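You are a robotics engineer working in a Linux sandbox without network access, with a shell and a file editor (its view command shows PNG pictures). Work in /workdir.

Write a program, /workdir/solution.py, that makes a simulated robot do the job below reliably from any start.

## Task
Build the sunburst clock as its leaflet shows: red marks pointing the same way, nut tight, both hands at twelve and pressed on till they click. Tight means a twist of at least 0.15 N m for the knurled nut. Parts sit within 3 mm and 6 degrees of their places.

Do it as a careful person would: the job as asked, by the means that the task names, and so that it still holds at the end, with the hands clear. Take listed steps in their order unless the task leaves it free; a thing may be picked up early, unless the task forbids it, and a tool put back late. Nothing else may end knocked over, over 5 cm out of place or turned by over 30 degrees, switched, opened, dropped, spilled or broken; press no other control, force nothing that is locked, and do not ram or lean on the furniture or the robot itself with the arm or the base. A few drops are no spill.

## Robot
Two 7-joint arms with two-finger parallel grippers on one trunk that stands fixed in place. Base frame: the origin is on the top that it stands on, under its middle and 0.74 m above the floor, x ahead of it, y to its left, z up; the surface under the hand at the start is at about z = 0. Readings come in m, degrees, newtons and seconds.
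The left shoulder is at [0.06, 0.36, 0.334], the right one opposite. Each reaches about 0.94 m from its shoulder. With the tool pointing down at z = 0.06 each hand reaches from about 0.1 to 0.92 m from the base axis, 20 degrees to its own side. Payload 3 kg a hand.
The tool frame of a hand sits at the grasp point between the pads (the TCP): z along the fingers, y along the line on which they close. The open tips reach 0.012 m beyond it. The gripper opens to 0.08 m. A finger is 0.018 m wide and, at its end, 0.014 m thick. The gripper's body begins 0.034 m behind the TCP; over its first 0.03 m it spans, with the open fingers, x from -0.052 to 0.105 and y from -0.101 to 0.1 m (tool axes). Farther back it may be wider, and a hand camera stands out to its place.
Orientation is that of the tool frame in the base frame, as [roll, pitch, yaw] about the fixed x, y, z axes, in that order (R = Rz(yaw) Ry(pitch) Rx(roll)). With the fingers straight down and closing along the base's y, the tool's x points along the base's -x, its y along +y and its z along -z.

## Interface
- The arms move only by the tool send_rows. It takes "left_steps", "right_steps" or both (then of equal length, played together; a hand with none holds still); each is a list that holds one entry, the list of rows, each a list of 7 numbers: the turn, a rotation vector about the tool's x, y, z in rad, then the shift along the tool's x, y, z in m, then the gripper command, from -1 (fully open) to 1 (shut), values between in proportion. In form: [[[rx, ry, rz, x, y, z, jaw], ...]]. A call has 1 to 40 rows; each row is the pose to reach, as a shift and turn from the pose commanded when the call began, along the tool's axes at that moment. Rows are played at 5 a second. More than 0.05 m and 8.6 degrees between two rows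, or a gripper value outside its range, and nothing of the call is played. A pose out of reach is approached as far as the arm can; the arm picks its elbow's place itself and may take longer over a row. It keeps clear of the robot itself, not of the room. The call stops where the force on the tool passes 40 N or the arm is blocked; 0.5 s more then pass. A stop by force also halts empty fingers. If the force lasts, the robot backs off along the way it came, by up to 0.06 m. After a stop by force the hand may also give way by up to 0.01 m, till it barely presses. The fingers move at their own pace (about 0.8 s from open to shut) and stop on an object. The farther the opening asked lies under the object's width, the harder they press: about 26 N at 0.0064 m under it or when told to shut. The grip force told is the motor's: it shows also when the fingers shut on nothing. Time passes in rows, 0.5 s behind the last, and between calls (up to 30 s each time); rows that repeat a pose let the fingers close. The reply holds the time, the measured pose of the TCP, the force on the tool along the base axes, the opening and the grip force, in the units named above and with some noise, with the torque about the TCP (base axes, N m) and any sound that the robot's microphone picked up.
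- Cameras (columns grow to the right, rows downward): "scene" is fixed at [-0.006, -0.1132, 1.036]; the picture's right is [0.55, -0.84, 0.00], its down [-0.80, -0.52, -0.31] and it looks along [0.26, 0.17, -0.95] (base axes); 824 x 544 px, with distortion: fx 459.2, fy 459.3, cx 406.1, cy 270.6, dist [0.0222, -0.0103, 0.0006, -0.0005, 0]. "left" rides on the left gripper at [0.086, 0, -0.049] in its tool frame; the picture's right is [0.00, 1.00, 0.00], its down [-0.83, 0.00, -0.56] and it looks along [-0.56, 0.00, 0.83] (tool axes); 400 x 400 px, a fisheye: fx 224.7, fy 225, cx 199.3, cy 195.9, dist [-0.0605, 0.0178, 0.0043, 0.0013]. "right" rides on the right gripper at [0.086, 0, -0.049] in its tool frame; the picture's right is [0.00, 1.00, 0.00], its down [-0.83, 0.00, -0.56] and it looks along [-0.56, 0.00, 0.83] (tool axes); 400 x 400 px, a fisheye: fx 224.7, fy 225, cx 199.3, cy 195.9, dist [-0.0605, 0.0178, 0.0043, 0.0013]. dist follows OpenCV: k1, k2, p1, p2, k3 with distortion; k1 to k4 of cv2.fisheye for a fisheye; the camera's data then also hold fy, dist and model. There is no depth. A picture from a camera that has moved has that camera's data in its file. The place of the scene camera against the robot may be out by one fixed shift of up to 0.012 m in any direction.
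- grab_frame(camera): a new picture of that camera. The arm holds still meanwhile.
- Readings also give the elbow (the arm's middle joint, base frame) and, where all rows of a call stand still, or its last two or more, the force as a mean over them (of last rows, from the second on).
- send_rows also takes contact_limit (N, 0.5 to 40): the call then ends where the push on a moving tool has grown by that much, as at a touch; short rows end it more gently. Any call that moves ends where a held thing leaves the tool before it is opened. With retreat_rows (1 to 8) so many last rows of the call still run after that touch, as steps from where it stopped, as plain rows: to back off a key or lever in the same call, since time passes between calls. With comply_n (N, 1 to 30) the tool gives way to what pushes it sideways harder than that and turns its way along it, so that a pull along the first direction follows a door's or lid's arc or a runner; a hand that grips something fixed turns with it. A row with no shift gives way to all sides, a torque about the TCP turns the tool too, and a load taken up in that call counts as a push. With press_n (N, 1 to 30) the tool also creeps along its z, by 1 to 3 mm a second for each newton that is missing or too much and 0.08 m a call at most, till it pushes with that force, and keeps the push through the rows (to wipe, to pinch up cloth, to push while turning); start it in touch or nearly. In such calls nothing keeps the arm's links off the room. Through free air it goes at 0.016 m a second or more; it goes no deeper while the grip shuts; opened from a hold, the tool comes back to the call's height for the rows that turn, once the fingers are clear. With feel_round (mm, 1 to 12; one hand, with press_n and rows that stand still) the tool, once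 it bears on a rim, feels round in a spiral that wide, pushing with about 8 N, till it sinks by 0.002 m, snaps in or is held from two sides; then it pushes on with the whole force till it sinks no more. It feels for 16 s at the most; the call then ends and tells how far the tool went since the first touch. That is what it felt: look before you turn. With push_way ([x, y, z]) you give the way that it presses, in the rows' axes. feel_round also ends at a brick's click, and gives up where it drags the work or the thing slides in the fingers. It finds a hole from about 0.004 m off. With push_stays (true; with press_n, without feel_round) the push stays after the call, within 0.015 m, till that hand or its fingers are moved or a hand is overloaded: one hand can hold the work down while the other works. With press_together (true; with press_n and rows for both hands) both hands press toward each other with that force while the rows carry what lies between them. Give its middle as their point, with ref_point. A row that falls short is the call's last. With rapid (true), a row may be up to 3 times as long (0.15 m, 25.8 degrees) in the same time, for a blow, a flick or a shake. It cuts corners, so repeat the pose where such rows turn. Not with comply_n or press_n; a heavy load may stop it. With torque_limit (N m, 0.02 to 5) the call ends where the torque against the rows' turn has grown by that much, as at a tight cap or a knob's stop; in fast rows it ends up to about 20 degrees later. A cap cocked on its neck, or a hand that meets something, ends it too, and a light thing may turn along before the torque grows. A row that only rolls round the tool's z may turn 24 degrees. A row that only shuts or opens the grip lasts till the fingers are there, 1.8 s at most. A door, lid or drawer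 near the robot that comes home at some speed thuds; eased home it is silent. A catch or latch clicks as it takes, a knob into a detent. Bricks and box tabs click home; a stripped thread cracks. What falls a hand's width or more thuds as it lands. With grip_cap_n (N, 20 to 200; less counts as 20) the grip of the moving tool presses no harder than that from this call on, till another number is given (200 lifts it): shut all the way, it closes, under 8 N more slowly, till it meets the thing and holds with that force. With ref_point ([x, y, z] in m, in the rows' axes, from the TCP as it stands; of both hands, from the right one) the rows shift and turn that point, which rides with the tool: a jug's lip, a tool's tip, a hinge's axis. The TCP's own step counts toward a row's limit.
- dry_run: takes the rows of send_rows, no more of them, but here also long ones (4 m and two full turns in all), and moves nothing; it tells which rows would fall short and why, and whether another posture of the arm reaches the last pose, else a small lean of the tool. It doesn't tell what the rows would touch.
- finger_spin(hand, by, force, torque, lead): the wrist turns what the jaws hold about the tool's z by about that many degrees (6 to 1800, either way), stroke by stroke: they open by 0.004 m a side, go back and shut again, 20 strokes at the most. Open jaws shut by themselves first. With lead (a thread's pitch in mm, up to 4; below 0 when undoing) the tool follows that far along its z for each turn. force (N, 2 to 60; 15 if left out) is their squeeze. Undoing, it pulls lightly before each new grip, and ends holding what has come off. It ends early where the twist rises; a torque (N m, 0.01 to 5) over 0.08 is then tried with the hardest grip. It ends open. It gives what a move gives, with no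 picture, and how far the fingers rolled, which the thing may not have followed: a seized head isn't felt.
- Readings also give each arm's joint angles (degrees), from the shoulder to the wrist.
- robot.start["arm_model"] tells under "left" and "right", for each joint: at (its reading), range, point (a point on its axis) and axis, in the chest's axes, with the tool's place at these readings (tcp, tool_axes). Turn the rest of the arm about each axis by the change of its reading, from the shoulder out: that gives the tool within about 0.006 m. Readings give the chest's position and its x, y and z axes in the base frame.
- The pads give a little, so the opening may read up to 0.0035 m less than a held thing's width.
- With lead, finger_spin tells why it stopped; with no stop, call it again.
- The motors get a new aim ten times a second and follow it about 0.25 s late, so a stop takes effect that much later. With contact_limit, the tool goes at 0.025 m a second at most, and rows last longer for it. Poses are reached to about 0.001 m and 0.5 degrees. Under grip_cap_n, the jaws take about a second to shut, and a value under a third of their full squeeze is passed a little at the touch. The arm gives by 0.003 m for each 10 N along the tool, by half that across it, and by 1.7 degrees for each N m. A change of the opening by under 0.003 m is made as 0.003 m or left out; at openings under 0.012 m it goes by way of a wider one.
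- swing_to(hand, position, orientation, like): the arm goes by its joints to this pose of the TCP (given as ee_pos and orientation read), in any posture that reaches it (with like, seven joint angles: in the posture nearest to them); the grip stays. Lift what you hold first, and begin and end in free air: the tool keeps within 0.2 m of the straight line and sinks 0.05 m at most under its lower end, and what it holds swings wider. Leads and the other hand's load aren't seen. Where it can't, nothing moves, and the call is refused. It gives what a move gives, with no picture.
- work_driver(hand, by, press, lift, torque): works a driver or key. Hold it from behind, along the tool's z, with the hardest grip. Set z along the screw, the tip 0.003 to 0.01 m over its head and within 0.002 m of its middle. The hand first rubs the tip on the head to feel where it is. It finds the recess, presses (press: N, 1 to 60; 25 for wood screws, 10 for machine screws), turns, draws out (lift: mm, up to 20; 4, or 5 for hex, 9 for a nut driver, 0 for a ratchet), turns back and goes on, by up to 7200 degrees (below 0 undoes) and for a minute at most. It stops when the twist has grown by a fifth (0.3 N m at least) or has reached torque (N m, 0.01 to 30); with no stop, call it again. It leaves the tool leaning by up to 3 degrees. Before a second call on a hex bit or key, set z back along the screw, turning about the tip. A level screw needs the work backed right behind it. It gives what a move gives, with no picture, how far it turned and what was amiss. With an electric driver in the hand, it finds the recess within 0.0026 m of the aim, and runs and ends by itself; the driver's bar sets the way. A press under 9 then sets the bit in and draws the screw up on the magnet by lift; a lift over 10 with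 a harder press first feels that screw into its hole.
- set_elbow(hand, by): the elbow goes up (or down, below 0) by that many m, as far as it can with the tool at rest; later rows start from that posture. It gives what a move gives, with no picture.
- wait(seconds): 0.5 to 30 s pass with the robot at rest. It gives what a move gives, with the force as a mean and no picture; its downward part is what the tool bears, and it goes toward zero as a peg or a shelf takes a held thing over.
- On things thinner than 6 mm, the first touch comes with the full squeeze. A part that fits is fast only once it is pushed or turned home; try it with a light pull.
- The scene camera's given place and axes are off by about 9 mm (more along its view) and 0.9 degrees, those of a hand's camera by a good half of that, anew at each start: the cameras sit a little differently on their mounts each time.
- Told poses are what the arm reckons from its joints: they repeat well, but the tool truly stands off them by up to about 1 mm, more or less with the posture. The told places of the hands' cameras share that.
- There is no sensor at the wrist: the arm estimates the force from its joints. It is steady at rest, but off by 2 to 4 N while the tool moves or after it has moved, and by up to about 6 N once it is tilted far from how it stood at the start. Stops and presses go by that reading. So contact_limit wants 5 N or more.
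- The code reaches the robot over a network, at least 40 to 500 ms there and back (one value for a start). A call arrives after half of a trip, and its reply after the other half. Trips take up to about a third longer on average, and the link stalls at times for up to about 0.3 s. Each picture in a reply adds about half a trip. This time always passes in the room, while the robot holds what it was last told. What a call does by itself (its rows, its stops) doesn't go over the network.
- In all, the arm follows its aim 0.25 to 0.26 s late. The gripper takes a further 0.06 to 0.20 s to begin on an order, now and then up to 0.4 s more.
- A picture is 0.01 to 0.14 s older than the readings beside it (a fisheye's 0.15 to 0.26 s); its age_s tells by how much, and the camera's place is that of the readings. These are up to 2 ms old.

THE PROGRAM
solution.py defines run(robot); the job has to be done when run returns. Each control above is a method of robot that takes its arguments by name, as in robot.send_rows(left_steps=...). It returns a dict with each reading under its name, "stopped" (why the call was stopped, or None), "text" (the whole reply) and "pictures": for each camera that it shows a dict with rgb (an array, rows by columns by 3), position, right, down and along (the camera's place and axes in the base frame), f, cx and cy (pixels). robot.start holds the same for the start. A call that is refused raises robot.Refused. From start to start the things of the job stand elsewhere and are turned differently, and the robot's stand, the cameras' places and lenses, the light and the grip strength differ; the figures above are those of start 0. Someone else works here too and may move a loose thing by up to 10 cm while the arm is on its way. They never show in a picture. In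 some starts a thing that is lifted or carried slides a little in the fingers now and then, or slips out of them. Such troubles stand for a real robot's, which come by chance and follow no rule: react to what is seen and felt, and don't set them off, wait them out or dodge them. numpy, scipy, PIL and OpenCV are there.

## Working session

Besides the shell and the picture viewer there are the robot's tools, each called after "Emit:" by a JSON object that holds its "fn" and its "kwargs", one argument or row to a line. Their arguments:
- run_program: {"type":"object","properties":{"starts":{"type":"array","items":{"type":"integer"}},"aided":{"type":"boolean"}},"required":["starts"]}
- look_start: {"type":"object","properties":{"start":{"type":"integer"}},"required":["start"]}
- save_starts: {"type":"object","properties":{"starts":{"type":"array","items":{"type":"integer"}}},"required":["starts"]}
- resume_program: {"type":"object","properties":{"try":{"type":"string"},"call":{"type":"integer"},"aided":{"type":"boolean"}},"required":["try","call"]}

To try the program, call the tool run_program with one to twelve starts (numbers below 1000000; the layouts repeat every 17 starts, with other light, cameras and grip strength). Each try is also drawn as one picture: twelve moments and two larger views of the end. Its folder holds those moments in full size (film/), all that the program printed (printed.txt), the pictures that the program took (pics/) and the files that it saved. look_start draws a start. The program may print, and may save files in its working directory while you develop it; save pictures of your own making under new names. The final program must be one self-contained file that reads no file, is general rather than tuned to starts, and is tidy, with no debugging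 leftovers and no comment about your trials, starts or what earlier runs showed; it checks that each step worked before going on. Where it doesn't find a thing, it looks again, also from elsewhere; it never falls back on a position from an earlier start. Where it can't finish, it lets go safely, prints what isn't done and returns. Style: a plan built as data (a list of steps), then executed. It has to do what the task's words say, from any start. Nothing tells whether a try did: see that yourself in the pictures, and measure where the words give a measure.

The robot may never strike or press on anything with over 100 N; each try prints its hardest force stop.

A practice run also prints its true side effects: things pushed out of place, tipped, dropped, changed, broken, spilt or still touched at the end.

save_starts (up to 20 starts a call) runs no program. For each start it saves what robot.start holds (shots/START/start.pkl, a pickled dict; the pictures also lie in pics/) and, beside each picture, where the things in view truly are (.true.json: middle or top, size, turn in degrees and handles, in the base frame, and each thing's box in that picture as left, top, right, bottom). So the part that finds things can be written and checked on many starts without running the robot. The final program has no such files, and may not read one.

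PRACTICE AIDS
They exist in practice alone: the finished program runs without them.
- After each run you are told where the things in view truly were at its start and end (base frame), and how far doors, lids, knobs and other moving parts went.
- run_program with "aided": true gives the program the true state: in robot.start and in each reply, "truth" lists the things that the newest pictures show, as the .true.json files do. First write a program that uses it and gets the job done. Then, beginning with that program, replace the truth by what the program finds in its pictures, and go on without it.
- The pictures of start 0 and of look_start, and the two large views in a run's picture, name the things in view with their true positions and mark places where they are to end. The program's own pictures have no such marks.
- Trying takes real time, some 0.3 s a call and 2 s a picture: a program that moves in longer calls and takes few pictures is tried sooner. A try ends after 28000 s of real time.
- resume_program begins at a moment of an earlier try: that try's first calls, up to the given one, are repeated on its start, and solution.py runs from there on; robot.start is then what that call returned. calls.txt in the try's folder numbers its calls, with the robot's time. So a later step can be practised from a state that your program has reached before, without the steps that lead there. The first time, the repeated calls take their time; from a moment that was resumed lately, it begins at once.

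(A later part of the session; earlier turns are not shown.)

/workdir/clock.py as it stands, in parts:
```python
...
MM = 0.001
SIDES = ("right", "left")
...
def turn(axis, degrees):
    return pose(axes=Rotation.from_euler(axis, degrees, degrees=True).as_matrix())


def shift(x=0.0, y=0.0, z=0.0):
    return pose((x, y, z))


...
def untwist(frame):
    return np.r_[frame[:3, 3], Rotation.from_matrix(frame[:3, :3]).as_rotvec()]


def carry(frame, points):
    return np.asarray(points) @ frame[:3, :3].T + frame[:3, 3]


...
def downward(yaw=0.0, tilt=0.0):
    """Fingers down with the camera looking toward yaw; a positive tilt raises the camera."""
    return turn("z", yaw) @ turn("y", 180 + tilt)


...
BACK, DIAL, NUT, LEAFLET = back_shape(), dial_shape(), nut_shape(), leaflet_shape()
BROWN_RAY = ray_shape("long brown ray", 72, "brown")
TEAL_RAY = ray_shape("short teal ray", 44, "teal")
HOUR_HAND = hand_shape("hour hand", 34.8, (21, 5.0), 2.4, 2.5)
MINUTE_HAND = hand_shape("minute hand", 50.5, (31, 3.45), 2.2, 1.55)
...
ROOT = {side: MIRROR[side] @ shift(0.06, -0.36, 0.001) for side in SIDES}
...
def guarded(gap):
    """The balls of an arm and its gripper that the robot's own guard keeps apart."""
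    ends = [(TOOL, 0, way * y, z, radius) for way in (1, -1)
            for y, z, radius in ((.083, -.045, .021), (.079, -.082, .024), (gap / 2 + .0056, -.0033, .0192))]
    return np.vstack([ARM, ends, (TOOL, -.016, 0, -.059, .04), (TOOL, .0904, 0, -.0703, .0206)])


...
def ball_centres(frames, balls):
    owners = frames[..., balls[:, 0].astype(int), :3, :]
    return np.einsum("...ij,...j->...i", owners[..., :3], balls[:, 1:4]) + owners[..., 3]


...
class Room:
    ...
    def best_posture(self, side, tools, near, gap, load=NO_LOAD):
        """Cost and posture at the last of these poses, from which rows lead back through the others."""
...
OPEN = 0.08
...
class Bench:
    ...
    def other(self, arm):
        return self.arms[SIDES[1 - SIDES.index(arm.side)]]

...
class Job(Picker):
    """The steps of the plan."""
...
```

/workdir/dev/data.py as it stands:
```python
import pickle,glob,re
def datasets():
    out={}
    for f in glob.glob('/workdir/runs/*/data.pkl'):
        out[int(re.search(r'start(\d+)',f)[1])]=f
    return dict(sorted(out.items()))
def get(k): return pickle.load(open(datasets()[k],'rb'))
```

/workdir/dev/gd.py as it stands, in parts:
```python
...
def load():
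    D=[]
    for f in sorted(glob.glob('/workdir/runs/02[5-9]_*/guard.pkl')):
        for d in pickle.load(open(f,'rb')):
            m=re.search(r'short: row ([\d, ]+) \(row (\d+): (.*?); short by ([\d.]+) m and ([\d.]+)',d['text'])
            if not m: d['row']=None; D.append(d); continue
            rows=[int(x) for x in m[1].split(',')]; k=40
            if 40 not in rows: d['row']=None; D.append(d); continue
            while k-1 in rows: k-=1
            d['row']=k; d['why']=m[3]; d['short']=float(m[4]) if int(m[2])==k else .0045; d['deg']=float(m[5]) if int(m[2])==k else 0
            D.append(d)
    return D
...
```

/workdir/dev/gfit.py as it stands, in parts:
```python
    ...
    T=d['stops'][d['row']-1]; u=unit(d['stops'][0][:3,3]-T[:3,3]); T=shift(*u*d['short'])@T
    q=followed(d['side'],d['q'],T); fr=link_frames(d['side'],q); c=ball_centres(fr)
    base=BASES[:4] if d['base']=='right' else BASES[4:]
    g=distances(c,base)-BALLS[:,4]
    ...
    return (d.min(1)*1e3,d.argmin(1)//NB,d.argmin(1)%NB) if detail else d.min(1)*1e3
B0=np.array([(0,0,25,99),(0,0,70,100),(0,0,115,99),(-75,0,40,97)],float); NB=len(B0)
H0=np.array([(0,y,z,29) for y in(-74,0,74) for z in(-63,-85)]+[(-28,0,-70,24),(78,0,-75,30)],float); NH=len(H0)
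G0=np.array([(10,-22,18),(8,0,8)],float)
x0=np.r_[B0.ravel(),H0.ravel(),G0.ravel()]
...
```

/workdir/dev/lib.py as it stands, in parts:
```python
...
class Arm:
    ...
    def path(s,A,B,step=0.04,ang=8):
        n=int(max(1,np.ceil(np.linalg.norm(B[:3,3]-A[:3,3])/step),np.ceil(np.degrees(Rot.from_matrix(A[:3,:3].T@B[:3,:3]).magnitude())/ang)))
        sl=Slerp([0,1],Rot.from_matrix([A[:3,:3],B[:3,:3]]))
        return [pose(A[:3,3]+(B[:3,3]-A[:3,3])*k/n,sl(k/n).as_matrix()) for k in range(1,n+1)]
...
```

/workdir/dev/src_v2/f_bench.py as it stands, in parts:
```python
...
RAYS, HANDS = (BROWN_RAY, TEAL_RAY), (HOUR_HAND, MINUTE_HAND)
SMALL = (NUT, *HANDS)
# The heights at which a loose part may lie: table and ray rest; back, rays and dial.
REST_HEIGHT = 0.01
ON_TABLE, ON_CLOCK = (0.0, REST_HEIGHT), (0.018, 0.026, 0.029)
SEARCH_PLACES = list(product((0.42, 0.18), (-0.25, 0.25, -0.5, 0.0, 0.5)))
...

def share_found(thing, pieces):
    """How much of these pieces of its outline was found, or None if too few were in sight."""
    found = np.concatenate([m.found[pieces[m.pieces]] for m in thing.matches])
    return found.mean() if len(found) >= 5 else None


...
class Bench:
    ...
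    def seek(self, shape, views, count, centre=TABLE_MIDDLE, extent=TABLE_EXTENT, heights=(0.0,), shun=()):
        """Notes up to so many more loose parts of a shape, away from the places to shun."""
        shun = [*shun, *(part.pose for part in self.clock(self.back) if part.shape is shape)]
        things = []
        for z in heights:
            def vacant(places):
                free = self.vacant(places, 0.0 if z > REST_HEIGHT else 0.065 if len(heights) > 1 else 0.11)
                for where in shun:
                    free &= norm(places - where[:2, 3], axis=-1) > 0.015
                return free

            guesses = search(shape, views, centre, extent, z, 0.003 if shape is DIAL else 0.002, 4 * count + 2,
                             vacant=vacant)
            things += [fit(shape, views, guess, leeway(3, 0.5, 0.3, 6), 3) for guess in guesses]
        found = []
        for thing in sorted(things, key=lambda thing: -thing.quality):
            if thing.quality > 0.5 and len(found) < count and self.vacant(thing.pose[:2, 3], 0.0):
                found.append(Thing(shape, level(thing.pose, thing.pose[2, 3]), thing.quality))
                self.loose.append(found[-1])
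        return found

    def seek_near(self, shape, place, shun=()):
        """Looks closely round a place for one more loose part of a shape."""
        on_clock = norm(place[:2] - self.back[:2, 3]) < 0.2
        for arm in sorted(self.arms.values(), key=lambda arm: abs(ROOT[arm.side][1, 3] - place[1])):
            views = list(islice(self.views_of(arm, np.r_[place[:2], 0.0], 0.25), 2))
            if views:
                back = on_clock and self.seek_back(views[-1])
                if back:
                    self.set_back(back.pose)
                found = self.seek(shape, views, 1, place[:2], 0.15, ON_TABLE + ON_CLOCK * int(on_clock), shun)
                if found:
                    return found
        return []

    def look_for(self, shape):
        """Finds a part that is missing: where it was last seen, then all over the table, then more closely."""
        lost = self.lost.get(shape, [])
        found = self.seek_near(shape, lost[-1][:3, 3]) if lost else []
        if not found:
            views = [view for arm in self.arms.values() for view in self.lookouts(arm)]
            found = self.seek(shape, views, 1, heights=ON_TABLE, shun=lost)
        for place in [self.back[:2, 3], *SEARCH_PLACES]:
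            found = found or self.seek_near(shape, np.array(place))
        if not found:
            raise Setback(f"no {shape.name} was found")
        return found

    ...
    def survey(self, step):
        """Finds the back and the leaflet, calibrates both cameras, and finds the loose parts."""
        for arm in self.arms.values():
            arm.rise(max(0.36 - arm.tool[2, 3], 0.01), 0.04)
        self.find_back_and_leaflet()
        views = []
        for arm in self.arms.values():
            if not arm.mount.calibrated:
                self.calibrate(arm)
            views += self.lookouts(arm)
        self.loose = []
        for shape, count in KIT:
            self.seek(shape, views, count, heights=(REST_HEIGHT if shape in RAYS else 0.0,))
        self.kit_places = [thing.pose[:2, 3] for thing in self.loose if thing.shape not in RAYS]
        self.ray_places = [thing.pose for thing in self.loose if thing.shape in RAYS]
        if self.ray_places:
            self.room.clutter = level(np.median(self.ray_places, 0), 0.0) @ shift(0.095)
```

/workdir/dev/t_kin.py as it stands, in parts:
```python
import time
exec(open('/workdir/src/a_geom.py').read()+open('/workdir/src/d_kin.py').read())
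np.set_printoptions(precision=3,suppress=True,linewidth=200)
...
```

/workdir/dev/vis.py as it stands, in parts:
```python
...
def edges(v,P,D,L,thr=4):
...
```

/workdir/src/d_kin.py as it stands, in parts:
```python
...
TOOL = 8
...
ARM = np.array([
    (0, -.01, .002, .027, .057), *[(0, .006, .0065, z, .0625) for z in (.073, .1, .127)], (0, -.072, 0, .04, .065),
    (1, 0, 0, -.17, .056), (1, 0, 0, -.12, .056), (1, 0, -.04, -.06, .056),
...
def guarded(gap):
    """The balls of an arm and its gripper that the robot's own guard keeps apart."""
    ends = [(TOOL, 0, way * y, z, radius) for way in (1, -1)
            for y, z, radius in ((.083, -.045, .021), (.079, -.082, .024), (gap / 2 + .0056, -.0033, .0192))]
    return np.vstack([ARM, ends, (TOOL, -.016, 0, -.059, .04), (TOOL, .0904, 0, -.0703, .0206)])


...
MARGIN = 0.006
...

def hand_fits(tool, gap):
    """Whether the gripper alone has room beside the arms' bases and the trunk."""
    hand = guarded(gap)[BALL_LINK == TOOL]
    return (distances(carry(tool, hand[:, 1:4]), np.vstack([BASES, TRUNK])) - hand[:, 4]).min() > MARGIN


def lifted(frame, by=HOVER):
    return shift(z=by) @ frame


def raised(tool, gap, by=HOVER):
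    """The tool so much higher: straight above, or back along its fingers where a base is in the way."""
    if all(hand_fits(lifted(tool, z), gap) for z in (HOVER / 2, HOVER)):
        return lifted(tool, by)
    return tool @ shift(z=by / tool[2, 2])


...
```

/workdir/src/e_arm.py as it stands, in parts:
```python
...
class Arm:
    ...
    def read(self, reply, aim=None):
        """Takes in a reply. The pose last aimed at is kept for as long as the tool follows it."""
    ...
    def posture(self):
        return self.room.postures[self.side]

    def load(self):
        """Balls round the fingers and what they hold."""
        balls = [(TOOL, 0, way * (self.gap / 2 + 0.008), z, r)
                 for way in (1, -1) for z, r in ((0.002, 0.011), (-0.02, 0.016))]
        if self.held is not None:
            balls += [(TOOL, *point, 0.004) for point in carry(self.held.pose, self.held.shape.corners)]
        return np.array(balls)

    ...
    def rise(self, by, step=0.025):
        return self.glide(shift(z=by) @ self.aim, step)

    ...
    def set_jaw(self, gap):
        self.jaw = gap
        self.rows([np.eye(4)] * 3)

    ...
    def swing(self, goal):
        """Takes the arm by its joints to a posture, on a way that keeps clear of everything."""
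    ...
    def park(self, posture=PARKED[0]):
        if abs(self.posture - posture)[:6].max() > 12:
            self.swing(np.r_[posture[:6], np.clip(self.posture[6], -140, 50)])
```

View /workdir/runs/030_start4/film.png

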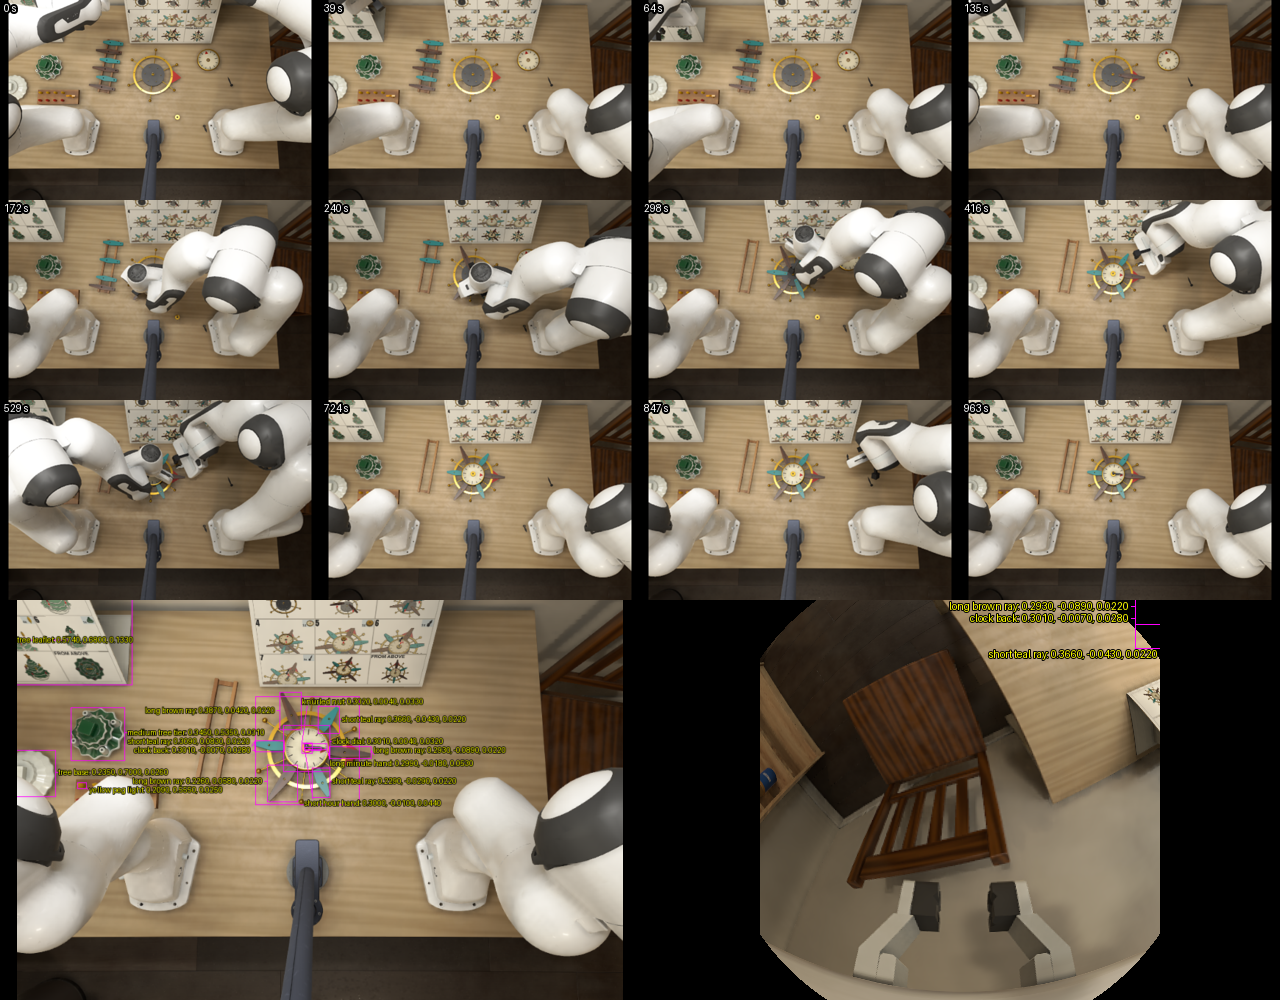

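```bash
cd /workdir; grep "seek hour" runs/030_start4/log.txt | cut -c1-170 | head -30
cat > dev/probe5.py <<'EOF'
from probe import *
import time
def dry(robot,arm,stops):
    rows=[[*map(float,untwist(inv(arm.aim)@s)[[3,4,5,0,1,2]]),float(1-2*arm.jaw/OPEN)] for s in stops]
    return robot.dry_run(**{arm.side+'_steps':[rows]})
def run(robot,seed=0,T=420):
    job=Job(robot); job.room.leaflet=shift(.56,0); rng=np.random.default_rng(int(robot.start['right_ee_pos'][0]*1e4))
    for a in job.arms.values(): a.rise(.03)
    out=[]; t0=time.time()
    for side in SIDES:
      arm=job.arms[side]; job.other(arm).park(); t0=time.time()
      while time.time()-t0<T:
        base=SIDES[rng.integers(2)]; m=1 if base=='right' else -1
        az=rng.uniform(-40,130); yaw,tilt=(rng.normal(0,25),rng.uniform(50,65)) if rng.random()<.75 else (rng.normal(180,20),rng.uniform(-45,-30))
        def P(r,z,az,yaw,tilt): return shift(*ROOT[base][:2,3])@turn('z',m*az)@shift(r,0,z)@downward(yaw,tilt)
        r0=.125
        c,q=job.room.best_posture(side,[P(r0+.015,.05,az,yaw,tilt),P(r0+.05,.05,az,yaw,tilt),P(r0+.05,.1,az,yaw,tilt)],arm.posture,.03)
        if q is None or c>9: continue
        try: arm.swing(q)
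        except Setback as e: print(e); continue
        for gap in rng.permutation([.02,.08,.05])[:2]:
            arm.set_jaw(gap)
            for k in range(5):
                a,y,t,z=az+rng.normal(0,6),yaw+rng.normal(0,10),tilt+rng.normal(0,4),rng.choice([.016,.016,.016,.024,.04])
                stops=[P(r,z,a,y,t) for r in r0+.05-np.arange(40)*.003]
                try: r=dry(robot,arm,stops)
                except robot.Refused as e: print(e); continue
                out.append(dict(side=side,base=base,gap=arm.gap,stops=stops,text=r['text'],q=arm.posture.copy(),other=job.other(arm).posture.copy(),par=(a,y,t,z,r0)))
        pickle.dump(out,open('guard.pkl','wb'))
    print(len(out))
EOF
cat > solution.py <<'EOF'
import sys; sys.path[:0]=['/workdir','/workdir/dev']
import probe5
def run(robot): probe5.run(robot,T=150)
EOF
```

```text
   fit#9 seek hour hand q=0.79 n=56 d=[ 0.09 -1.06 -0.02  0.01 -0.    5.58] at=[  47.94 -247.65   -0.02]
   fit#9 seek hour hand q=0.73 n=15 d=[ 0.84 -2.22  0.02  0.   -0.    6.01] at=[  82.46 -149.63    0.02]
   fit#9 seek hour hand q=0.80 n=15 d=[ 1.1  -2.21  0.03  0.   -0.01  0.29] at=[  80.57 -119.62    0.03]
   fit#9 seek hour hand q=0.75 n=9 d=[ 0.95  3.26  0.03 -0.   -0.   -0.95] at=[   5.24 -147.21    0.03]
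   fit#9 seek hour hand q=0.81 n=16 d=[ 1.03  0.13 -0.01  0.01  0.    3.44] at=[ 82.22 -99.67  -0.01]
   fit#9 seek hour hand q=0.71 n=56 d=[ 1.94 -1.56 -0.13  0.01  0.03  5.16] at=[  48.02 -247.69    9.87]
   fit#9 seek hour hand q=0.65 n=17 d=[ 0.25 -1.51  0.01  0.   -0.01  3.23] at=[  77.84 -148.44   10.01]
   fit#9 seek hour hand q=0.87 n=15 d=[ 0.06  2.53  0.01  0.    0.   -1.81] at=[  80.83 -104.97   10.01]
   fit#9 seek hour hand q=0.86 n=14 d=[ 1.12 -1.05  0.03  0.   -0.01  0.05] at=[  79.41 -125.56   10.03]
   fit#26 seek hour hand q=0.82 n=109 d=[-0.08 -0.47  0.48 -0.01 -0.03 -0.58] at=[  46.73 -248.5     0.48]
   fit#26 seek hour hand q=0.45 n=53 d=[ 1.81 -3.   -0.01  0.   -0.01  3.72] at=[199.29 -41.46  -0.01]
   fit#26 seek hour hand q=0.48 n=85 d=[ 1.   -0.31  0.07 -0.03 -0.05 -1.17] at=[203.06 -19.94  10.07]
   fit#40 seek hour hand q=0.83 n=112 d=[ 1.66 -0.77 -0.01 -0.02  0.   -0.95] at=[  46.9  -246.45   -0.01]
   fit#40 seek hour hand q=0.83 n=10 d=[ 1.84  3.47 -0.02 -0.    0.    0.65] at=[  89.7  -123.07   -0.02]
   fit#40 seek hour hand q=0.61 n=18 d=[ 0.7   3.35  0.01 -0.01 -0.   -5.37] at=[  88.74 -171.72    0.01]
   fit#40 seek hour hand q=0.80 n=15 d=[-0.65 -1.86  0.01  0.    0.    1.25] at=[ 117.72 -140.81    0.01]
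   fit#40 seek hour hand q=0.86 n=14 d=[ 0.12  4.09  0.01 -0.01 -0.01 -4.35] at=[  97.8  -161.64    0.01]
   fit#40 seek hour hand q=0.79 n=112 d=[ 1.69 -1.07 -0.15 -0.    0.04 -0.43] at=[  46.76 -246.18    9.85]
   fit#40 seek hour hand q=0.93 n=14 d=[ 2.27 -2.44  0.03  0.   -0.    4.03] at=[  86.97 -172.04   10.03]
   fit#40 seek hour hand q=0.87 n=15 d=[-0.26 -2.83  0.    0.    0.    1.55] at=[ 114.72 -144.49   10.  ]
   fit#40 seek hour hand q=0.83 n=10 d=[ 2.3   1.98 -0.03  0.    0.    0.79] at=[  88.14 -127.19    9.97]
   fit#40 seek hour hand q=0.92 n=12 d=[-0.42  3.86  0.01 -0.01 -0.01 -4.41] at=[  95.6  -164.19   10.01]
   fit#56 seek hour hand q=0.78 n=110 d=[-0.08 -1.65 -0.08  0.    0.03  6.29] at=[  46.59 -248.44   -0.08]
   fit#56 seek hour hand q=0.65 n=110 d=[ 0.59 -0.64 -0.18 -0.02  0.08  5.88] at=[  48.22 -245.59    9.82]
   fit#56 seek hour hand q=0.47 n=53 d=[-0.49 -1.01  0.02 -0.02 -0.02 -0.11] at=[204.02 -22.44  10.02]
   fit#61 seek hour hand q=0.79 n=56 d=[ 0.24 -0.98 -0.05 -0.    0.02  5.18] at=[  48.08 -247.56   -0.05]
   fit#61 seek hour hand q=0.69 n=16 d=[ 2.84 -1.97  0.04  0.01  0.    2.61] at=[  80.65 -145.67    0.04]
   fit#61 seek hour hand q=0.75 n=9 d=[ 2.28 -1.23 -0.03 -0.    0.01 -2.99] at=[   5.96 -100.95   -0.03]
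   fit#61 seek hour hand q=0.80 n=15 d=[ 1.7  -1.51  0.04  0.   -0.01  0.05] at=[  82.16 -120.79    0.04]
   fit#61 seek hour hand q=0.92 n=11 d=[ 0.5   3.75  0.03 -0.   -0.   -6.86] at=[   6.86 -145.81    0.03]
```

Emit:
{"fn": "run_program", "kwargs": {
  "starts": [8,7]
}}

```text
start 8: the program ran to its end; ended at 329 s after 430 calls; force stops 0; side effects: none; picture: runs/031_start8/film.png
truly, at the start (base frame, m): clock back middle [0.358, 0.007, 0.028], turned -91.0 degrees; long brown ray middle [0.337, 0.254, 0.014], turned 86.0 degrees; long brown ray middle [0.43, 0.25, 0.014], turned 88.0 degrees; long brown ray middle [0.524, 0.247, 0.014], turned 90.0 degrees; short teal ray middle [0.383, 0.238, 0.014], turned 86.0 degrees; short teal ray middle [0.477, 0.235, 0.014], turned 88.0 degrees; short teal ray middle [0.571, 0.231, 0.014], turned 90.0 degrees; clock dial middle [0.466, -0.262, 0.007], turned -31.0 degrees; knurled nut middle [0.188, -0.175, 0.005], turned 163.0 degrees; short hour hand middle [0.271, -0.18, 0.005], turned 144.0 degrees; long minute hand middle [0.383, -0.433, 0.005], turned 177.0 degrees; clock leaflet middle [0.667, -0.062, 0.133], turned -92.0 degrees; ray rest middle [0.451, 0.241, 0.005], turned -92.0 degrees; medium tree tier middle [0.445, 0.535, 0.031], turned -108.0 degrees; star middle [0.29, 0.4, 0.035], turned -90.0 degrees; yellow peg light middle [0.309, 0.447, 0.025], turned -150.0 degrees
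truly, at the end (base frame, m): clock back middle [0.358, 0.007, 0.028], turned -91.0 degrees; long brown ray middle [0.337, 0.254, 0.014], turned 86.0 degrees; long brown ray middle [0.43, 0.25, 0.014], turned 88.0 degrees; long brown ray middle [0.524, 0.247, 0.014], turned 90.0 degrees; short teal ray middle [0.383, 0.238, 0.014], turned 86.0 degrees; short teal ray middle [0.477, 0.235, 0.014], turned 88.0 degrees; short teal ray middle [0.571, 0.231, 0.014], turned 90.0 degrees; clock dial middle [0.466, -0.262, 0.007], turned -31.0 degrees; knurled nut middle [0.188, -0.175, 0.005], turned 163.0 degrees; short hour hand middle [0.271, -0.18, 0.005], turned 144.0 degrees; long minute hand middle [0.383, -0.433, 0.005], turned 177.0 degrees; star middle [0.29, 0.4, 0.035], turned -90.0 degrees; red peg light middle [0.271, 0.447, 0.025], turned -150.0 degrees; red peg light middle [0.271, 0.483, 0.025], turned 170.0 degrees; peg block middle [0.29, 0.475, 0.008], turned -90.0 degrees; red peg light middle [0.271, 0.519, 0.025], turned 130.0 degrees
the right arm found no free way
the right arm found no free way
the left arm found no free way
290

start 7: the program ran to its end; ended at 275 s after 443 calls; force stops 0; side effects: none; picture: runs/031_start7/film.png
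truly, at the start (base frame, m): clock back middle [0.386, -0.025, 0.028], turned -87.0 degrees; long brown ray middle [0.324, 0.226, 0.014], turned 104.0 degrees; long brown ray middle [0.414, 0.252, 0.014], turned 106.0 degrees; long brown ray middle [0.504, 0.278, 0.014], turned 108.0 degrees; short teal ray middle [0.372, 0.226, 0.014], turned 104.0 degrees; short teal ray middle [0.463, 0.252, 0.014], turned 106.0 degrees; short teal ray middle [0.553, 0.278, 0.014], turned 108.0 degrees; clock dial middle [0.281, -0.414, 0.007], turned -122.0 degrees; knurled nut middle [0.212, -0.057, 0.005], turned 163.0 degrees; short hour hand middle [0.152, -0.151, 0.005], turned 2.0 degrees; long minute hand middle [0.315, -0.24, 0.005], turned 7.0 degrees; clock leaflet middle [0.655, -0.076, 0.133], turned -91.0 degrees; ray rest middle [0.436, 0.249, 0.005], turned -74.0 degrees; star middle [0.29, 0.4, 0.035], turned -90.0 degrees; yellow peg light middle [0.309, 0.447, 0.025], turned -150.0 degrees; red peg light middle [0.271, 0.447, 0.025], turned -150.0 degrees
truly, at the end (base frame, m): clock back middle [0.386, -0.025, 0.028], turned -87.0 degrees; long brown ray middle [0.324, 0.226, 0.014], turned 104.0 degrees; long brown ray middle [0.414, 0.252, 0.014], turned 106.0 degrees; long brown ray middle [0.504, 0.278, 0.014], turned 108.0 degrees; short teal ray middle [0.372, 0.226, 0.014], turned 104.0 degrees; short teal ray middle [0.463, 0.252, 0.014], turned 106.0 degrees; short teal ray middle [0.553, 0.278, 0.014], turned 108.0 degrees; clock dial middle [0.281, -0.414, 0.007], turned -122.0 degrees; knurled nut middle [0.212, -0.057, 0.005], turned 163.0 degrees; short hour hand middle [0.152, -0.151, 0.005], turned 2.0 degrees; long minute hand middle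 [0.315, -0.24, 0.005], turned 7.0 degrees; star middle [0.29, 0.4, 0.035], turned -90.0 degrees; red peg light middle [0.271, 0.447, 0.025], turned -150.0 degrees; yellow peg light middle [0.309, 0.447, 0.025], turned -150.0 degrees; red peg light middle [0.271, 0.483, 0.025], turned 170.0 degrees; peg block middle [0.29, 0.475, 0.008], turned -90.0 degrees
the right arm found no free way
the right arm found no free way
the left arm found no free way
the left arm found no free way
310
```

```bash
cd /workdir/dev; sed -i 's#02\[5-9\]_\*#0[23]*_*#' gd.py; python3 - <<'EOF'
s=open('gfit.py').read()
s=s.replace("c=ball_centres(fr)","BALLS=guarded(.03); c=ball_centres(fr,BALLS)").replace("BASES[:4] if d['base']=='right' else BASES[4:]","BASES[:5] if d['base']=='right' else BASES[5:]")
s=s.replace("B0=np.array([(0,0,25,99),(0,0,70,100),(0,0,115,99),(-75,0,40,97)],float)","B0=np.array([(-10,0,25,85),(6,6,73,96),(6,6,127,96),(-72,0,40,97),(-30,0,60,95)],float)")
s=s.replace("H0=np.array([(0,y,z,29) for y in(-74,0,74) for z in(-63,-85)]+[(-28,0,-70,24),(78,0,-75,30)],float)","H0=np.array([(0,83,-45,21),(0,-83,-45,21),(0,79,-82,24),(0,-79,-82,24),(-16,0,-59,40),(90.4,0,-70.3,20.6)],float)")
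s=s.replace("G0=np.array([(10,-22,18),(8,0,8)],float)","G0=np.array([(12,-25,19),(5.6,-3.3,19.2)],float)")
s+='''
print('current model, by limiting ball')
for i,s in enumerate(S):
    hand=guarded(s['gap'])[BALL_LINK==TOOL]; P=carry(s['T'],hand[:,1:4]); d=norm(P[:,None]-BASES[:,:3],axis=2)-BASES[:,3]-hand[:,4:]-MARGIN
    s['e']=d.min()*1e3; s['k']=(np.unravel_index(d.argmin(),d.shape)[0],np.unravel_index(d.argmin(),d.shape)[1]%5)
for k in sorted(set(s['k'] for s in S)):
    v=[s['e'] for s in S if s['k']==k]; print(np.array(k),len(v),np.percentile(v,[5,25,50,75,95]))
'''
open('gfit.py','w').write(s)
EOF
python3 gfit.py
```

```text
1204
[-9.7 -2.5 -1.2 -0.   1.   1.9  4.7]
[[-13.9  -5.3  25.4  69.6   0. ]
 [  6.1   7.   93.8  97.9 619. ]
 [  6.8   7.3 129.6  96.5 572. ]
 [-84.8   5.8  42.9  97.9   6. ]
 [-63.9   2.9  76.3  98.4   7. ]]
[[  2.3  79.2 -53.6  23.4  94. ]
 [  1.9 -77.5 -54.1  25.1  73. ]
 [-10.4  93.2 -69.9   6.6  49. ]
 [ -7.6 -84.1 -93.5  15.2   8. ]
 [-16.4  -1.  -62.1  39.1 231. ]
 [ 84.7   0.4 -70.1  23.4 539. ]]
[[ 12.  -25.   19. ]
 [  6.6   0.6  25.3]] [  0   0 102 108]
True r [-17.4 -15.7  54.9  75. ] 12 118 -9.1 9 1 ot's body
True r [ -8.6 -22.3  54.2  75. ] 12 121 -8.9 9 1 ot's body
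True r [-29.5 -25.4  49.8  75. ] 12 119 -8.2 9 1 ot's body
True r [ 32.2 215.5   8.3  15. ] 12 186 10.9 3 1 ot's body
True r [45.2 16.9 54.1 75. ] 80 125 -10.6 8 1 ot's body
False r [ 48.7 -39.9  48.4  75. ] 35 135 -9.9 9 1 ot's body
False r [ 43.8 -27.5  50.7  75. ] 35 131 -9.2 9 1 ot's body
True l [ 16.1 -46.4   3.8  50. ] 35 167 -7.0 1 1 ot's body
False l [24.  35.  63.6 15. ] 80 112 -7.3 8 1 ot's body
False l [48.2 -3.1 33.1 75. ] 12 123 -25.6 5 2 other arm
True l [ 6.8 38.3 30.8 75. ] 12 154 7.8 5 2 ot's body
True l [17.6 42.7  5.9 50. ] 80 169 -6.3 5 2 ot's body
True l [90.4 65.2 45.1 15. ] 35 169 6.6 0 1 ot's body
True l [88.2 45.9 47.  75. ] 80 150 -9.1 8 1 ot's body
False l [88.1 17.3 28.8 50. ] 80 201 36.4 5 2 ot's body
False l [85.  27.7 21.7 75. ] 36 138 -25.5 5 2 other arm
False l [88.8  5.3 36.9 75. ] 80 116 -22.2 5 2 other arm
True r [ 16.7 136.   14.1  15. ] 80 193 10.6 2 1 ot's body
True r [ 15.5 137.   15.2  75. ] 80 232 46.5 2 2 ot's body
True r [-33.4 -55.2  56.3  15. ] 12 122 7.7 1 1 ot's body
True r [-23.9 -59.2  48.1  15. ] 12 141 7.1 1 1 ot's body
True r [24.4 40.6 38.5 75. ] 12 129 -9.2 8 1 ot's body
True r [20.3 30.6 39.5 75. ] 80 138 -9.7 8 1 ot's body
True r [74.  46.  11.7 15. ] 12 160 -8.0 5 1 ot's body
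False l [ 5.4 83.3 -6.  75. ] 80 224 17.2 0 2 other arm
False l [ 63.6 197.8  -4.5  75. ] 36 165 8.8 4 2 other arm
False l [ 45.7 -29.2  28.9  75. ] 80 134 -17.4 5 2 ot's body
False l [ 29.6 -38.8  29.1  75. ] 80 142 -10.3 9 1 ot's body
False l [21.7  6.9 49.4 75. ] 12 120 -11.2 8 1 ot's body
False l [30.1 -0.8 30.7 75. ] 35 126 -27.1 5 2 other arm
True r [ 17.8 193.2 -32.8  16. ] 80 144 19.2 4 1 ot's body
True r [ 82.2 206.4 -36.6  16. ] 50 129 7.5 4 1 ot's body
True l [ 65.6 -65.8  47.   16. ] 50 166 7.0 1 1 ot's body
True r [ 1.6 -0.9 68.7 16. ] 20 90 -7.8 8 1 ot's body
current model, by limiting ball
[0 1] 62 [-6.  -4.6 -3.6 -1.9 -0.8]
[0 2] 22 [-6.1 -4.4 -3.7 -2.  -0.7]
[0 3] 18 [-5.6 -3.8 -2.7 -2.   2.2]
[0 4] 1 [-3.8 -3.8 -3.8 -3.8 -3.8]
[1 2] 29 [-7.1 -5.4 -4.5 -3.6 -2.3]
[1 3] 16 [-6.2 -5.  -3.8  1.9 28.2]
[2 0] 3 [-10.   -7.1  -3.5  -3.2  -3. ]
[2 1] 125 [-10.5  -4.7  -2.9  -0.6   0.8]
[3 0] 1 [-1.8 -1.8 -1.8 -1.8 -1.8]
[3 1] 44 [-5.5 -4.7 -2.7 -1.6 -0.9]
[3 2] 13 [-5.2 -4.3 -3.5 -3.1 -2.5]
[3 3] 9 [-4.2 -3.9 -3.1 -2.5 -0.4]
[3 4] 8 [-4.2 -4.1 -3.4 -1.4  1.3]
[4 2] 5 [-5.2 -5.1 -2.7 -2.7  7.8]
[4 3] 5 [-7.4 -5.  -1.5  1.1  2.4]
[5 0] 4 [-9.6 -8.6 -7.4 -5.6 -3.4]
[5 1] 109 [-9.1 -5.  -2.6  0.1  1.3]
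[6 1] 150 [-8.  -5.7 -4.  -2.8 -1.6]
[6 2] 48 [-4.8 -3.6 -3.  -2.  -1.5]
[6 3] 33 [-4.5 -3.7 -2.6 -1.8  0.7]
[7 1] 1 [-2.5 -2.5 -2.5 -2.5 -2.5]
[7 2] 35 [-6.9 -4.2 -3.2 -2.2 -1.3]
[7 3] 463 [-6.7 -3.7 -2.6 -1.5 -0.3]
```

```bash
cd /workdir/dev; cat > gfit2.py <<'EOF'
from pv import *
from scipy.optimize import least_squares
S=pickle.load(open('/tmp/S.pkl','rb')); S=[s for s in S if -33<s['par'][2]<60]
T=np.array([s['T'] for s in S]); gap=np.array([s['gap'] for s in S]); F=np.array([s['fb'] for s in S]); z=T[:,2,3]; w=np.where(z<.035,1,.3)
def model(x,detail=False):
    x=x*MM
    B=np.array([(x[0],x[1],x[2],x[3]),(x[0],x[1],.1,.0966),(x[0],x[1],.127,x[4]),(-.072,0,.05,.098)])
    H=np.array([(0,x[5],x[6],x[7]),(0,-x[5],x[6],x[7]),(0,x[8],x[9],x[10]),(0,-x[8],x[9],x[10]),(x[11],0,x[12],x[13]),(x[14],0,x[15],x[16])]); g=x[17:20]
    bc=np.einsum('nij,kj->nki',F[:,0,:3,:3],B[:,:3])+F[:,0,None,:3,3]
    loc=np.concatenate([np.broadcast_to(H[:,:3],(len(T),6,3))]+[np.stack([0*gap,w*(gap/2+g[0]),0*gap+g[1]],1)[:,None] for w in(1,-1)],1)
    r=np.r_[H[:,3],g[2],g[2]]
    hc=np.einsum('nij,nkj->nki',T[:,:3,:3],loc)+T[:,None,:3,3]
    d=(norm(hc[:,:,None]-bc[:,None],axis=3)-r[:,None]-B[:,3]).reshape(len(T),-1)
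    return (d.min(1)*1e3,d.argmin(1)//4,d.argmin(1)%4) if detail else d.min(1)*1e3
x0=np.array([6,6.5,73,95,96.6, 83,-45,21,79,-82,24,-16,-59,40,90.4,-70.3,20.6,5.6,-3.3,19.2]); x=x0
for sc in(4,2,1.5): x=least_squares(lambda x:np.r_[model(x)*w,(x-x0)*.1],x,loss='cauchy',f_scale=sc).x
np.set_printoptions(precision=1); print(x); e,h,b=model(x,True)
for k in sorted(set(zip(h,b))):
    for low in(1,0):
        m=(h==k[0])&(b==k[1])&((z<.035)==low)
        if m.sum()>2: print(np.array(k),low,m.sum(),np.percentile(e[m],[5,25,50,75,95]))
m=(h>=6)&(z<.02)
for i in np.flatnonzero(m)[::3]:
    P=carry(T[i],[(0,w*(gap[i]/2+.007),0) for w in(1,-1)]); print(np.array(S[i]['par'][:3]),round(gap[i]*1e3),'finger r',round(norm(P[:,:2]-F[i,0,:2,3],axis=1).min()*1e3),round(e[i],1))
EOF
python3 gfit2.py
```

```text
[  6.3   6.8  63.   96.2  95.8  83.8 -45.5  20.1  82.  -79.1  20.6 -13.2 -59.   42.6  83.2 -70.2  25.7  11.3  19.4   2.9]
[0 0] 1 60 [-2.9 -1.3  0.   0.9  1.9]
[0 1] 0 28 [-2.5 -1.3 -0.5  0.9  1.9]
[0 2] 0 17 [-2.1  0.   0.9  1.7  6.4]
[1 0] 1 46 [-3.  -1.2 -0.2  0.9  2.1]
[1 1] 0 17 [-2.4 -0.9 -0.4  0.2  2. ]
[1 2] 0 9 [0.2 0.5 0.6 1.8 3.5]
[1 3] 1 4 [-0.3 -0.2 -0.1  0.3  1.4]
[2 1] 1 23 [-2.  -1.1  0.   0.6  1.4]
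[2 2] 0 10 [-1.4 -0.2  0.9  6.2 34.2]
[3 1] 1 3 [-1.1 -0.4  0.5  8.4 14.8]
[4 0] 1 76 [-2.5 -0.8  0.1  0.7  1.5]
[4 1] 1 23 [-2.  -1.4  0.1  0.8  1.7]
[4 1] 0 31 [-2.7 -1.1 -0.6  0.5  1. ]
[4 2] 0 35 [-1.2 -0.2  0.9  1.6  5.9]
[5 1] 1 68 [-5.  -1.1  0.2  1.1  1.9]
[5 2] 1 332 [-2.2 -1.   0.   0.7  1.5]
[5 2] 0 119 [-19.3  -1.6   0.7   2.1   3.5]
[6 0] 1 17 [-4.1 -2.3 -0.1  0.7  1.2]
[6 0] 0 25 [-3.3 -0.8  0.6  2.2  4.4]
[7 0] 1 9 [-4.3 -2.2 -1.6 -0.2  1.1]
[7 0] 0 33 [-2.6  0.2  2.1  2.7  4. ]
[ 52.6 -43.5  54.4] 80 finger r 102 -2.3
[36.2 38.6 55.6] 80 finger r 100 -4.4
[29.5 32.9 56.5] 80 finger r 103 0.1
```

```bash
cd /workdir/dev; sed -i 's/; g=x\[17:20\]/; g=[.007,x[18],x[19]]/; s/5.6,-3.3,19.2\]); x=x0/5.6,5,15]); x=x0/; s/(x-x0)\*.1\]/(x-x0)*np.r_[[.1]*18,3,.1]]/' gfit2.py; python3 gfit2.py | grep -v "^\[[0-4] "
```

```text
[  6.2   6.8  67.8  96.2  95.8  83.5 -45.   20.3  81.7 -78.9  20.8 -12.6 -59.3  42.9  83.5 -70.   25.4   5.6   5.1  12.6]
[5 1] 1 66 [-5.2 -1.3  0.1  1.1  1.9]
[5 2] 1 328 [-2.2 -1.  -0.   0.7  1.5]
[5 2] 0 117 [-19.5  -1.7   0.6   2.1   3.5]
[6 0] 1 22 [-3.9 -1.7 -0.6  0.6  0.9]
[6 0] 0 26 [-2.  -0.   1.3  2.8  4. ]
[7 0] 1 10 [-5.1 -2.6 -2.  -0.2  0.4]
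[7 0] 0 34 [-0.5  0.9  2.7  3.6  4.6]
[ 36.8 -53.9  53.4] 80 finger r 106 0.5
[53.  35.5 55.9] 50 finger r 108 0.9
[36.2 38.6 55.6] 80 finger r 100 -5.9
[35.  27.2 58.6] 50 finger r 106 -0.8
[ 87.2 -35.6  60. ] 50 finger r 99 -6.1
```

```bash
cd /workdir; python3 - <<'EOF'
p='src/d_kin.py'; s=open(p).read()
s=s.replace("(0, -.01, .002, .027, .057), *[(0, .006, .0065, z, .0625) for z in (.073, .1, .127)], (0, -.072, 0, .04, .065),","*[(0, .006, .007, z, .0603) for z in (.068, .1, .127)], (0, -.072, 0, .05, .065),")
s=s.replace("((.083, -.045, .021), (.079, -.082, .024), (gap / 2 + .0056, -.0033, .0192))","((.0835, -.045, .0203), (.0817, -.079, .0208), (gap / 2 + .007, .005, .0126))")
s=s.replace("(TOOL, -.016, 0, -.059, .04), (TOOL, .0904, 0, -.0703, .0206)","(TOOL, -.0126, 0, -.0593, .043), (TOOL, .0835, 0, -.07, .0254)")
s=s.replace("def hand_fits(tool, gap):","def hand_fits(tool, gap, margin=MARGIN):").replace("- hand[:, 4]).min() > MARGIN","- hand[:, 4]).min() > margin")
s=s.replace("hand_fits(lifted(tool, z), gap) for z","hand_fits(lifted(tool, z), gap, 2 * MARGIN) for z")
open(p,'w').write(s)
p='src/f_bench.py'; s=open(p).read()
s=s.replace('''        for thing in sorted(things, key=lambda thing: -thing.quality):
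            if thing.quality > 0.5 and''','''        for thing in things:
            thing.quality *= min(2.2 * sum(len(m.found) for m in thing.matches) / len(shape.edges.bulge), 1)
        for thing in sorted(things, key=lambda thing: -thing.quality):
            if thing.quality > 0.5 and''')
s=s.replace('''# The heights at which a loose part may lie: table and ray rest; back, rays and dial.
REST_HEIGHT = 0.01
ON_TABLE, ON_CLOCK = (0.0, REST_HEIGHT), (0.018, 0.026, 0.029)''','''# The heights at which a loose part may lie: on the rays' rest; on the back, the rays and the dial.
REST_HEIGHT, ON_CLOCK = 0.01, (0.018, 0.026, 0.029)''')
s=s.replace("ON_TABLE + ON_CLOCK * int(on_clock)","on_table(shape) + ON_CLOCK * int(on_clock)").replace("heights=ON_TABLE","heights=on_table(shape)")
s=s.replace('''def share_found(''','''def on_table(shape):
    return (0.0, REST_HEIGHT) if shape in RAYS else (0.0,)


def share_found(''')
s=s.replace("heights=(REST_HEIGHT if shape in RAYS else 0.0,)","heights=on_table(shape)[-1:]")
s=s.replace("0.065 if len(heights) > 1 else 0.11)","0.065 if self.kit_places else 0.11)")
open(p,'w').write(s)
EOF
bash dev/build.sh; cd dev; python3 -c "
from pv import *
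for s in (BACK,DIAL,NUT,BROWN_RAY,TEAL_RAY,HOUR_HAND,MINUTE_HAND): print(s.name,len(s.edges.bulge))"; grep -h "seek .* q=" ../runs/023_start4/log.txt | awk '{print $3,$4,$5,$6,$7}' | head -30;  export OMP_NUM_THREADS=1; (python3 reach.py 4 0 1 9 > r1.txt 2>&1 & python3 reach.py 5 15 10 6 > r2.txt 2>&1; wait); cat r1.txt r2.txt
cd ..; cat > solution.py <<'EOF'
import sys; sys.path[:0]=['/workdir','/workdir/dev']
import spy
def run(robot): spy.run(robot,'/workdir/runs/023_start5/state2.pkl',3,6)
EOF
```

```text
clock back 741
dial 314
nut 64
long brown ray 160
short teal ray 132
hour hand 72
minute hand 86
dial q=0.82 n=751 d=[ 1.02
nut q=0.93 n=139 d=[-0.41 -0.57
minute hand q=0.73 n=234 d=[
minute hand q=0.54 n=188 d=[
minute hand q=0.46 n=117 d=[
hour hand q=0.75 n=160 d=[
long brown ray q=0.76 n=429
long brown ray q=0.87 n=450
long brown ray q=0.83 n=440
long brown ray q=0.50 n=430
short teal ray q=0.84 n=380
short teal ray q=0.87 n=380
short teal ray q=0.45 n=380
short teal ray q=0.81 n=379
short teal ray q=0.46 n=380
short teal ray q=0.50 n=367
4:  b:2.9l-50/12 b:2.8r-50/22 b:2.8r-50/12 t:1.9r-50/12 t:1.8r-50/12 t:2.2r-50/13 dial:2.0r-50/22 nut :2.9l-50/22 hour(F t30 sk0 as31 x-1 ->[ 382. -277.]):13.5l-50/22 hour:2.8r-50/11 minu:6.1r-50/33 9s
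0:  b:3.4r-50/21 b:2.0r-50/12 b:7.3r45/12 t:1.9r-50/21 t:2.4r-50/13 t:6.1r5/22 dial:3.3l-50/21 nut :3.3l45/11 hour:6.2l-50/21 minu(F t30 sk0 as0 x1 ->[ 284. -364.]):7.3l-50/23 minu:4.6l5/21 10s
1:  b:2.5l-50/12 b:4.1l-50/33 b(F t10 sk12 as0 x45 ->[432.14 428.11]):13.5l-50/23 b:3.7l-50/23 t:1.5l-50/33 t:4.3l-50/23 t:4.6l-50/23 dial:1.8l-50/11 nut :1.5l-50/11 hour:1.7l-50/12 minu(F t20 sk0 as0 x1 ->[ 409. -141.]):5.9l-50/23 minu:1.6l-50/21 6s
9:  b:2.5l-50/12 b:4.3l-50/33 b:7.5r45/22 t:1.6l-50/13 t:4.5r-50/23 t:4.6r5/32 dial:1.3r-50/21 nut :1.6r-50/11 hour:3.6l-50/21 minu:4.1l-50/11 7s
5:  b:3.1l-50/12 b:4.4l-50/32 b(F t38 sk30 as1 x-41 ->[389.37 320.03]):21.9r-50/12 b:2.8r-50/22 t:2.6l-50/12 t:3.9r-50/32 t(F t0 sk12 as0 x22 ->[435.84 313.96]):10.6r45/22 t:1.6l-50/11 dial:2.2r-50/11 nut :2.4r-50/22 hour:3.1l-50/11 minu:3.6l45/11 7s
15:  b:3.9l-50/12 b:5.0r45/22 b:10.9r-50/22 t:3.1r-50/33 t:3.9r-50/12 t:6.4r-50/12 dial:1.5r-50/22 nut :2.6l-50/31 hour:2.7l-50/11 minu:5.5l45/11 8s
10:  b:2.7l-50/12 b:3.9l-50/33 b:10.1r-50/12 t:2.5l-50/12 t:3.4l-50/22 t:5.0l-50/33 dial:1.8l-50/12 nut :1.3l-50/11 hour:1.9l-50/12 minu:4.7l45/11 5s
6:  b:2.5l-50/12 b:3.7l-50/23 b:5.9r45/22 t:1.5l-50/12 t:2.6l-50/22 t:4.2l-50/33 dial:1.9l-50/11 nut :1.5l-50/11 hour:4.6l-50/21 minu:9.1l45/12 7s
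```

Emit:
{"fn": "resume_program", "kwargs": {
  "try": "023_start5",
  "call": 109,
  "aided": true
}}

```text
start 5: the program ran to its end; ended at 275 s after 77 calls; force stops 0; side effects: none; picture: runs/032_start5/film.png
truly, at the start (base frame, m): clock back middle [0.304, 0.062, 0.028], turned -107.0 degrees; long brown ray middle [0.205, 0.352, 0.014], turned 80.0 degrees; long brown ray middle [0.298, 0.339, 0.014], turned 82.0 degrees; long brown ray middle [0.39, 0.326, 0.014], turned 84.0 degrees; short teal ray middle [0.249, 0.332, 0.014], turned 80.0 degrees; short teal ray middle [0.342, 0.319, 0.014], turned 82.0 degrees; short teal ray middle [0.435, 0.306, 0.014], turned 84.0 degrees; clock dial middle [0.444, -0.258, 0.007], turned -133.0 degrees; knurled nut middle [0.312, -0.175, 0.005], turned -1.0 degrees; short hour hand middle [0.307, -0.236, 0.005], turned 68.0 degrees; long minute hand middle [0.235, -0.258, 0.005], turned -110.0 degrees; clock leaflet middle [0.66, 0.082, 0.133], turned -91.0 degrees; medium tree tier middle [0.445, 0.635, 0.031], turned -108.0 degrees; ray rest middle [0.317, 0.328, 0.005], turned -98.0 degrees; star middle [0.29, 0.5, 0.035], turned -90.0 degrees; yellow peg light middle [0.309, 0.547, 0.025], turned -150.0 degrees
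truly, at the end (base frame, m): clock back middle [0.304, 0.062, 0.028], turned -107.0 degrees; long brown ray middle [0.176, 0.362, 0.013], turned 109.0 degrees; long brown ray middle [0.225, 0.002, 0.022], turned -137.0 degrees; long brown ray middle [0.384, 0.038, 0.022], turned -17.0 degrees; short teal ray middle [0.249, 0.332, 0.014], turned 80.0 degrees; short teal ray middle [0.342, 0.319, 0.014], turned 82.0 degrees; short teal ray middle [0.435, 0.306, 0.014], turned 84.0 degrees; clock dial middle [0.444, -0.258, 0.007], turned -133.0 degrees; knurled nut middle [0.312, -0.175, 0.005], turned -1.0 degrees; short hour hand middle [0.307, -0.236, 0.005], turned 68.0 degrees; long minute hand middle [0.235, -0.258, 0.005], turned -110.0 degrees; yellow peg light middle [0.309, 0.655, 0.025], turned 90.0 degrees; red peg light middle [0.271, 0.655, 0.025], turned 90.0 degrees; yellow peg light middle [0.309, 0.619, 0.025], turned 130.0 degrees; red peg light middle [0.271, 0.619, 0.025], turned 130.0 degrees; yellow peg light middle [0.309, 0.583, 0.025], turned 170.0 degrees
long brown ray at 8: the fingers did not close well on the long brown ray
long brown ray at 8: the long brown ray is out of reach
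long brown ray at 8: the long brown ray is out of reach
long brown ray at 8: the long brown ray is out of reach
long brown ray at 8: the long brown ray is out of reach
long brown ray at 8: the long brown ray is out of reach
long brown ray at 8: the long brown ray is out of reach
long brown ray at 8: the long brown ray is out of reach
GAVE UP at long brown ray at 8
```

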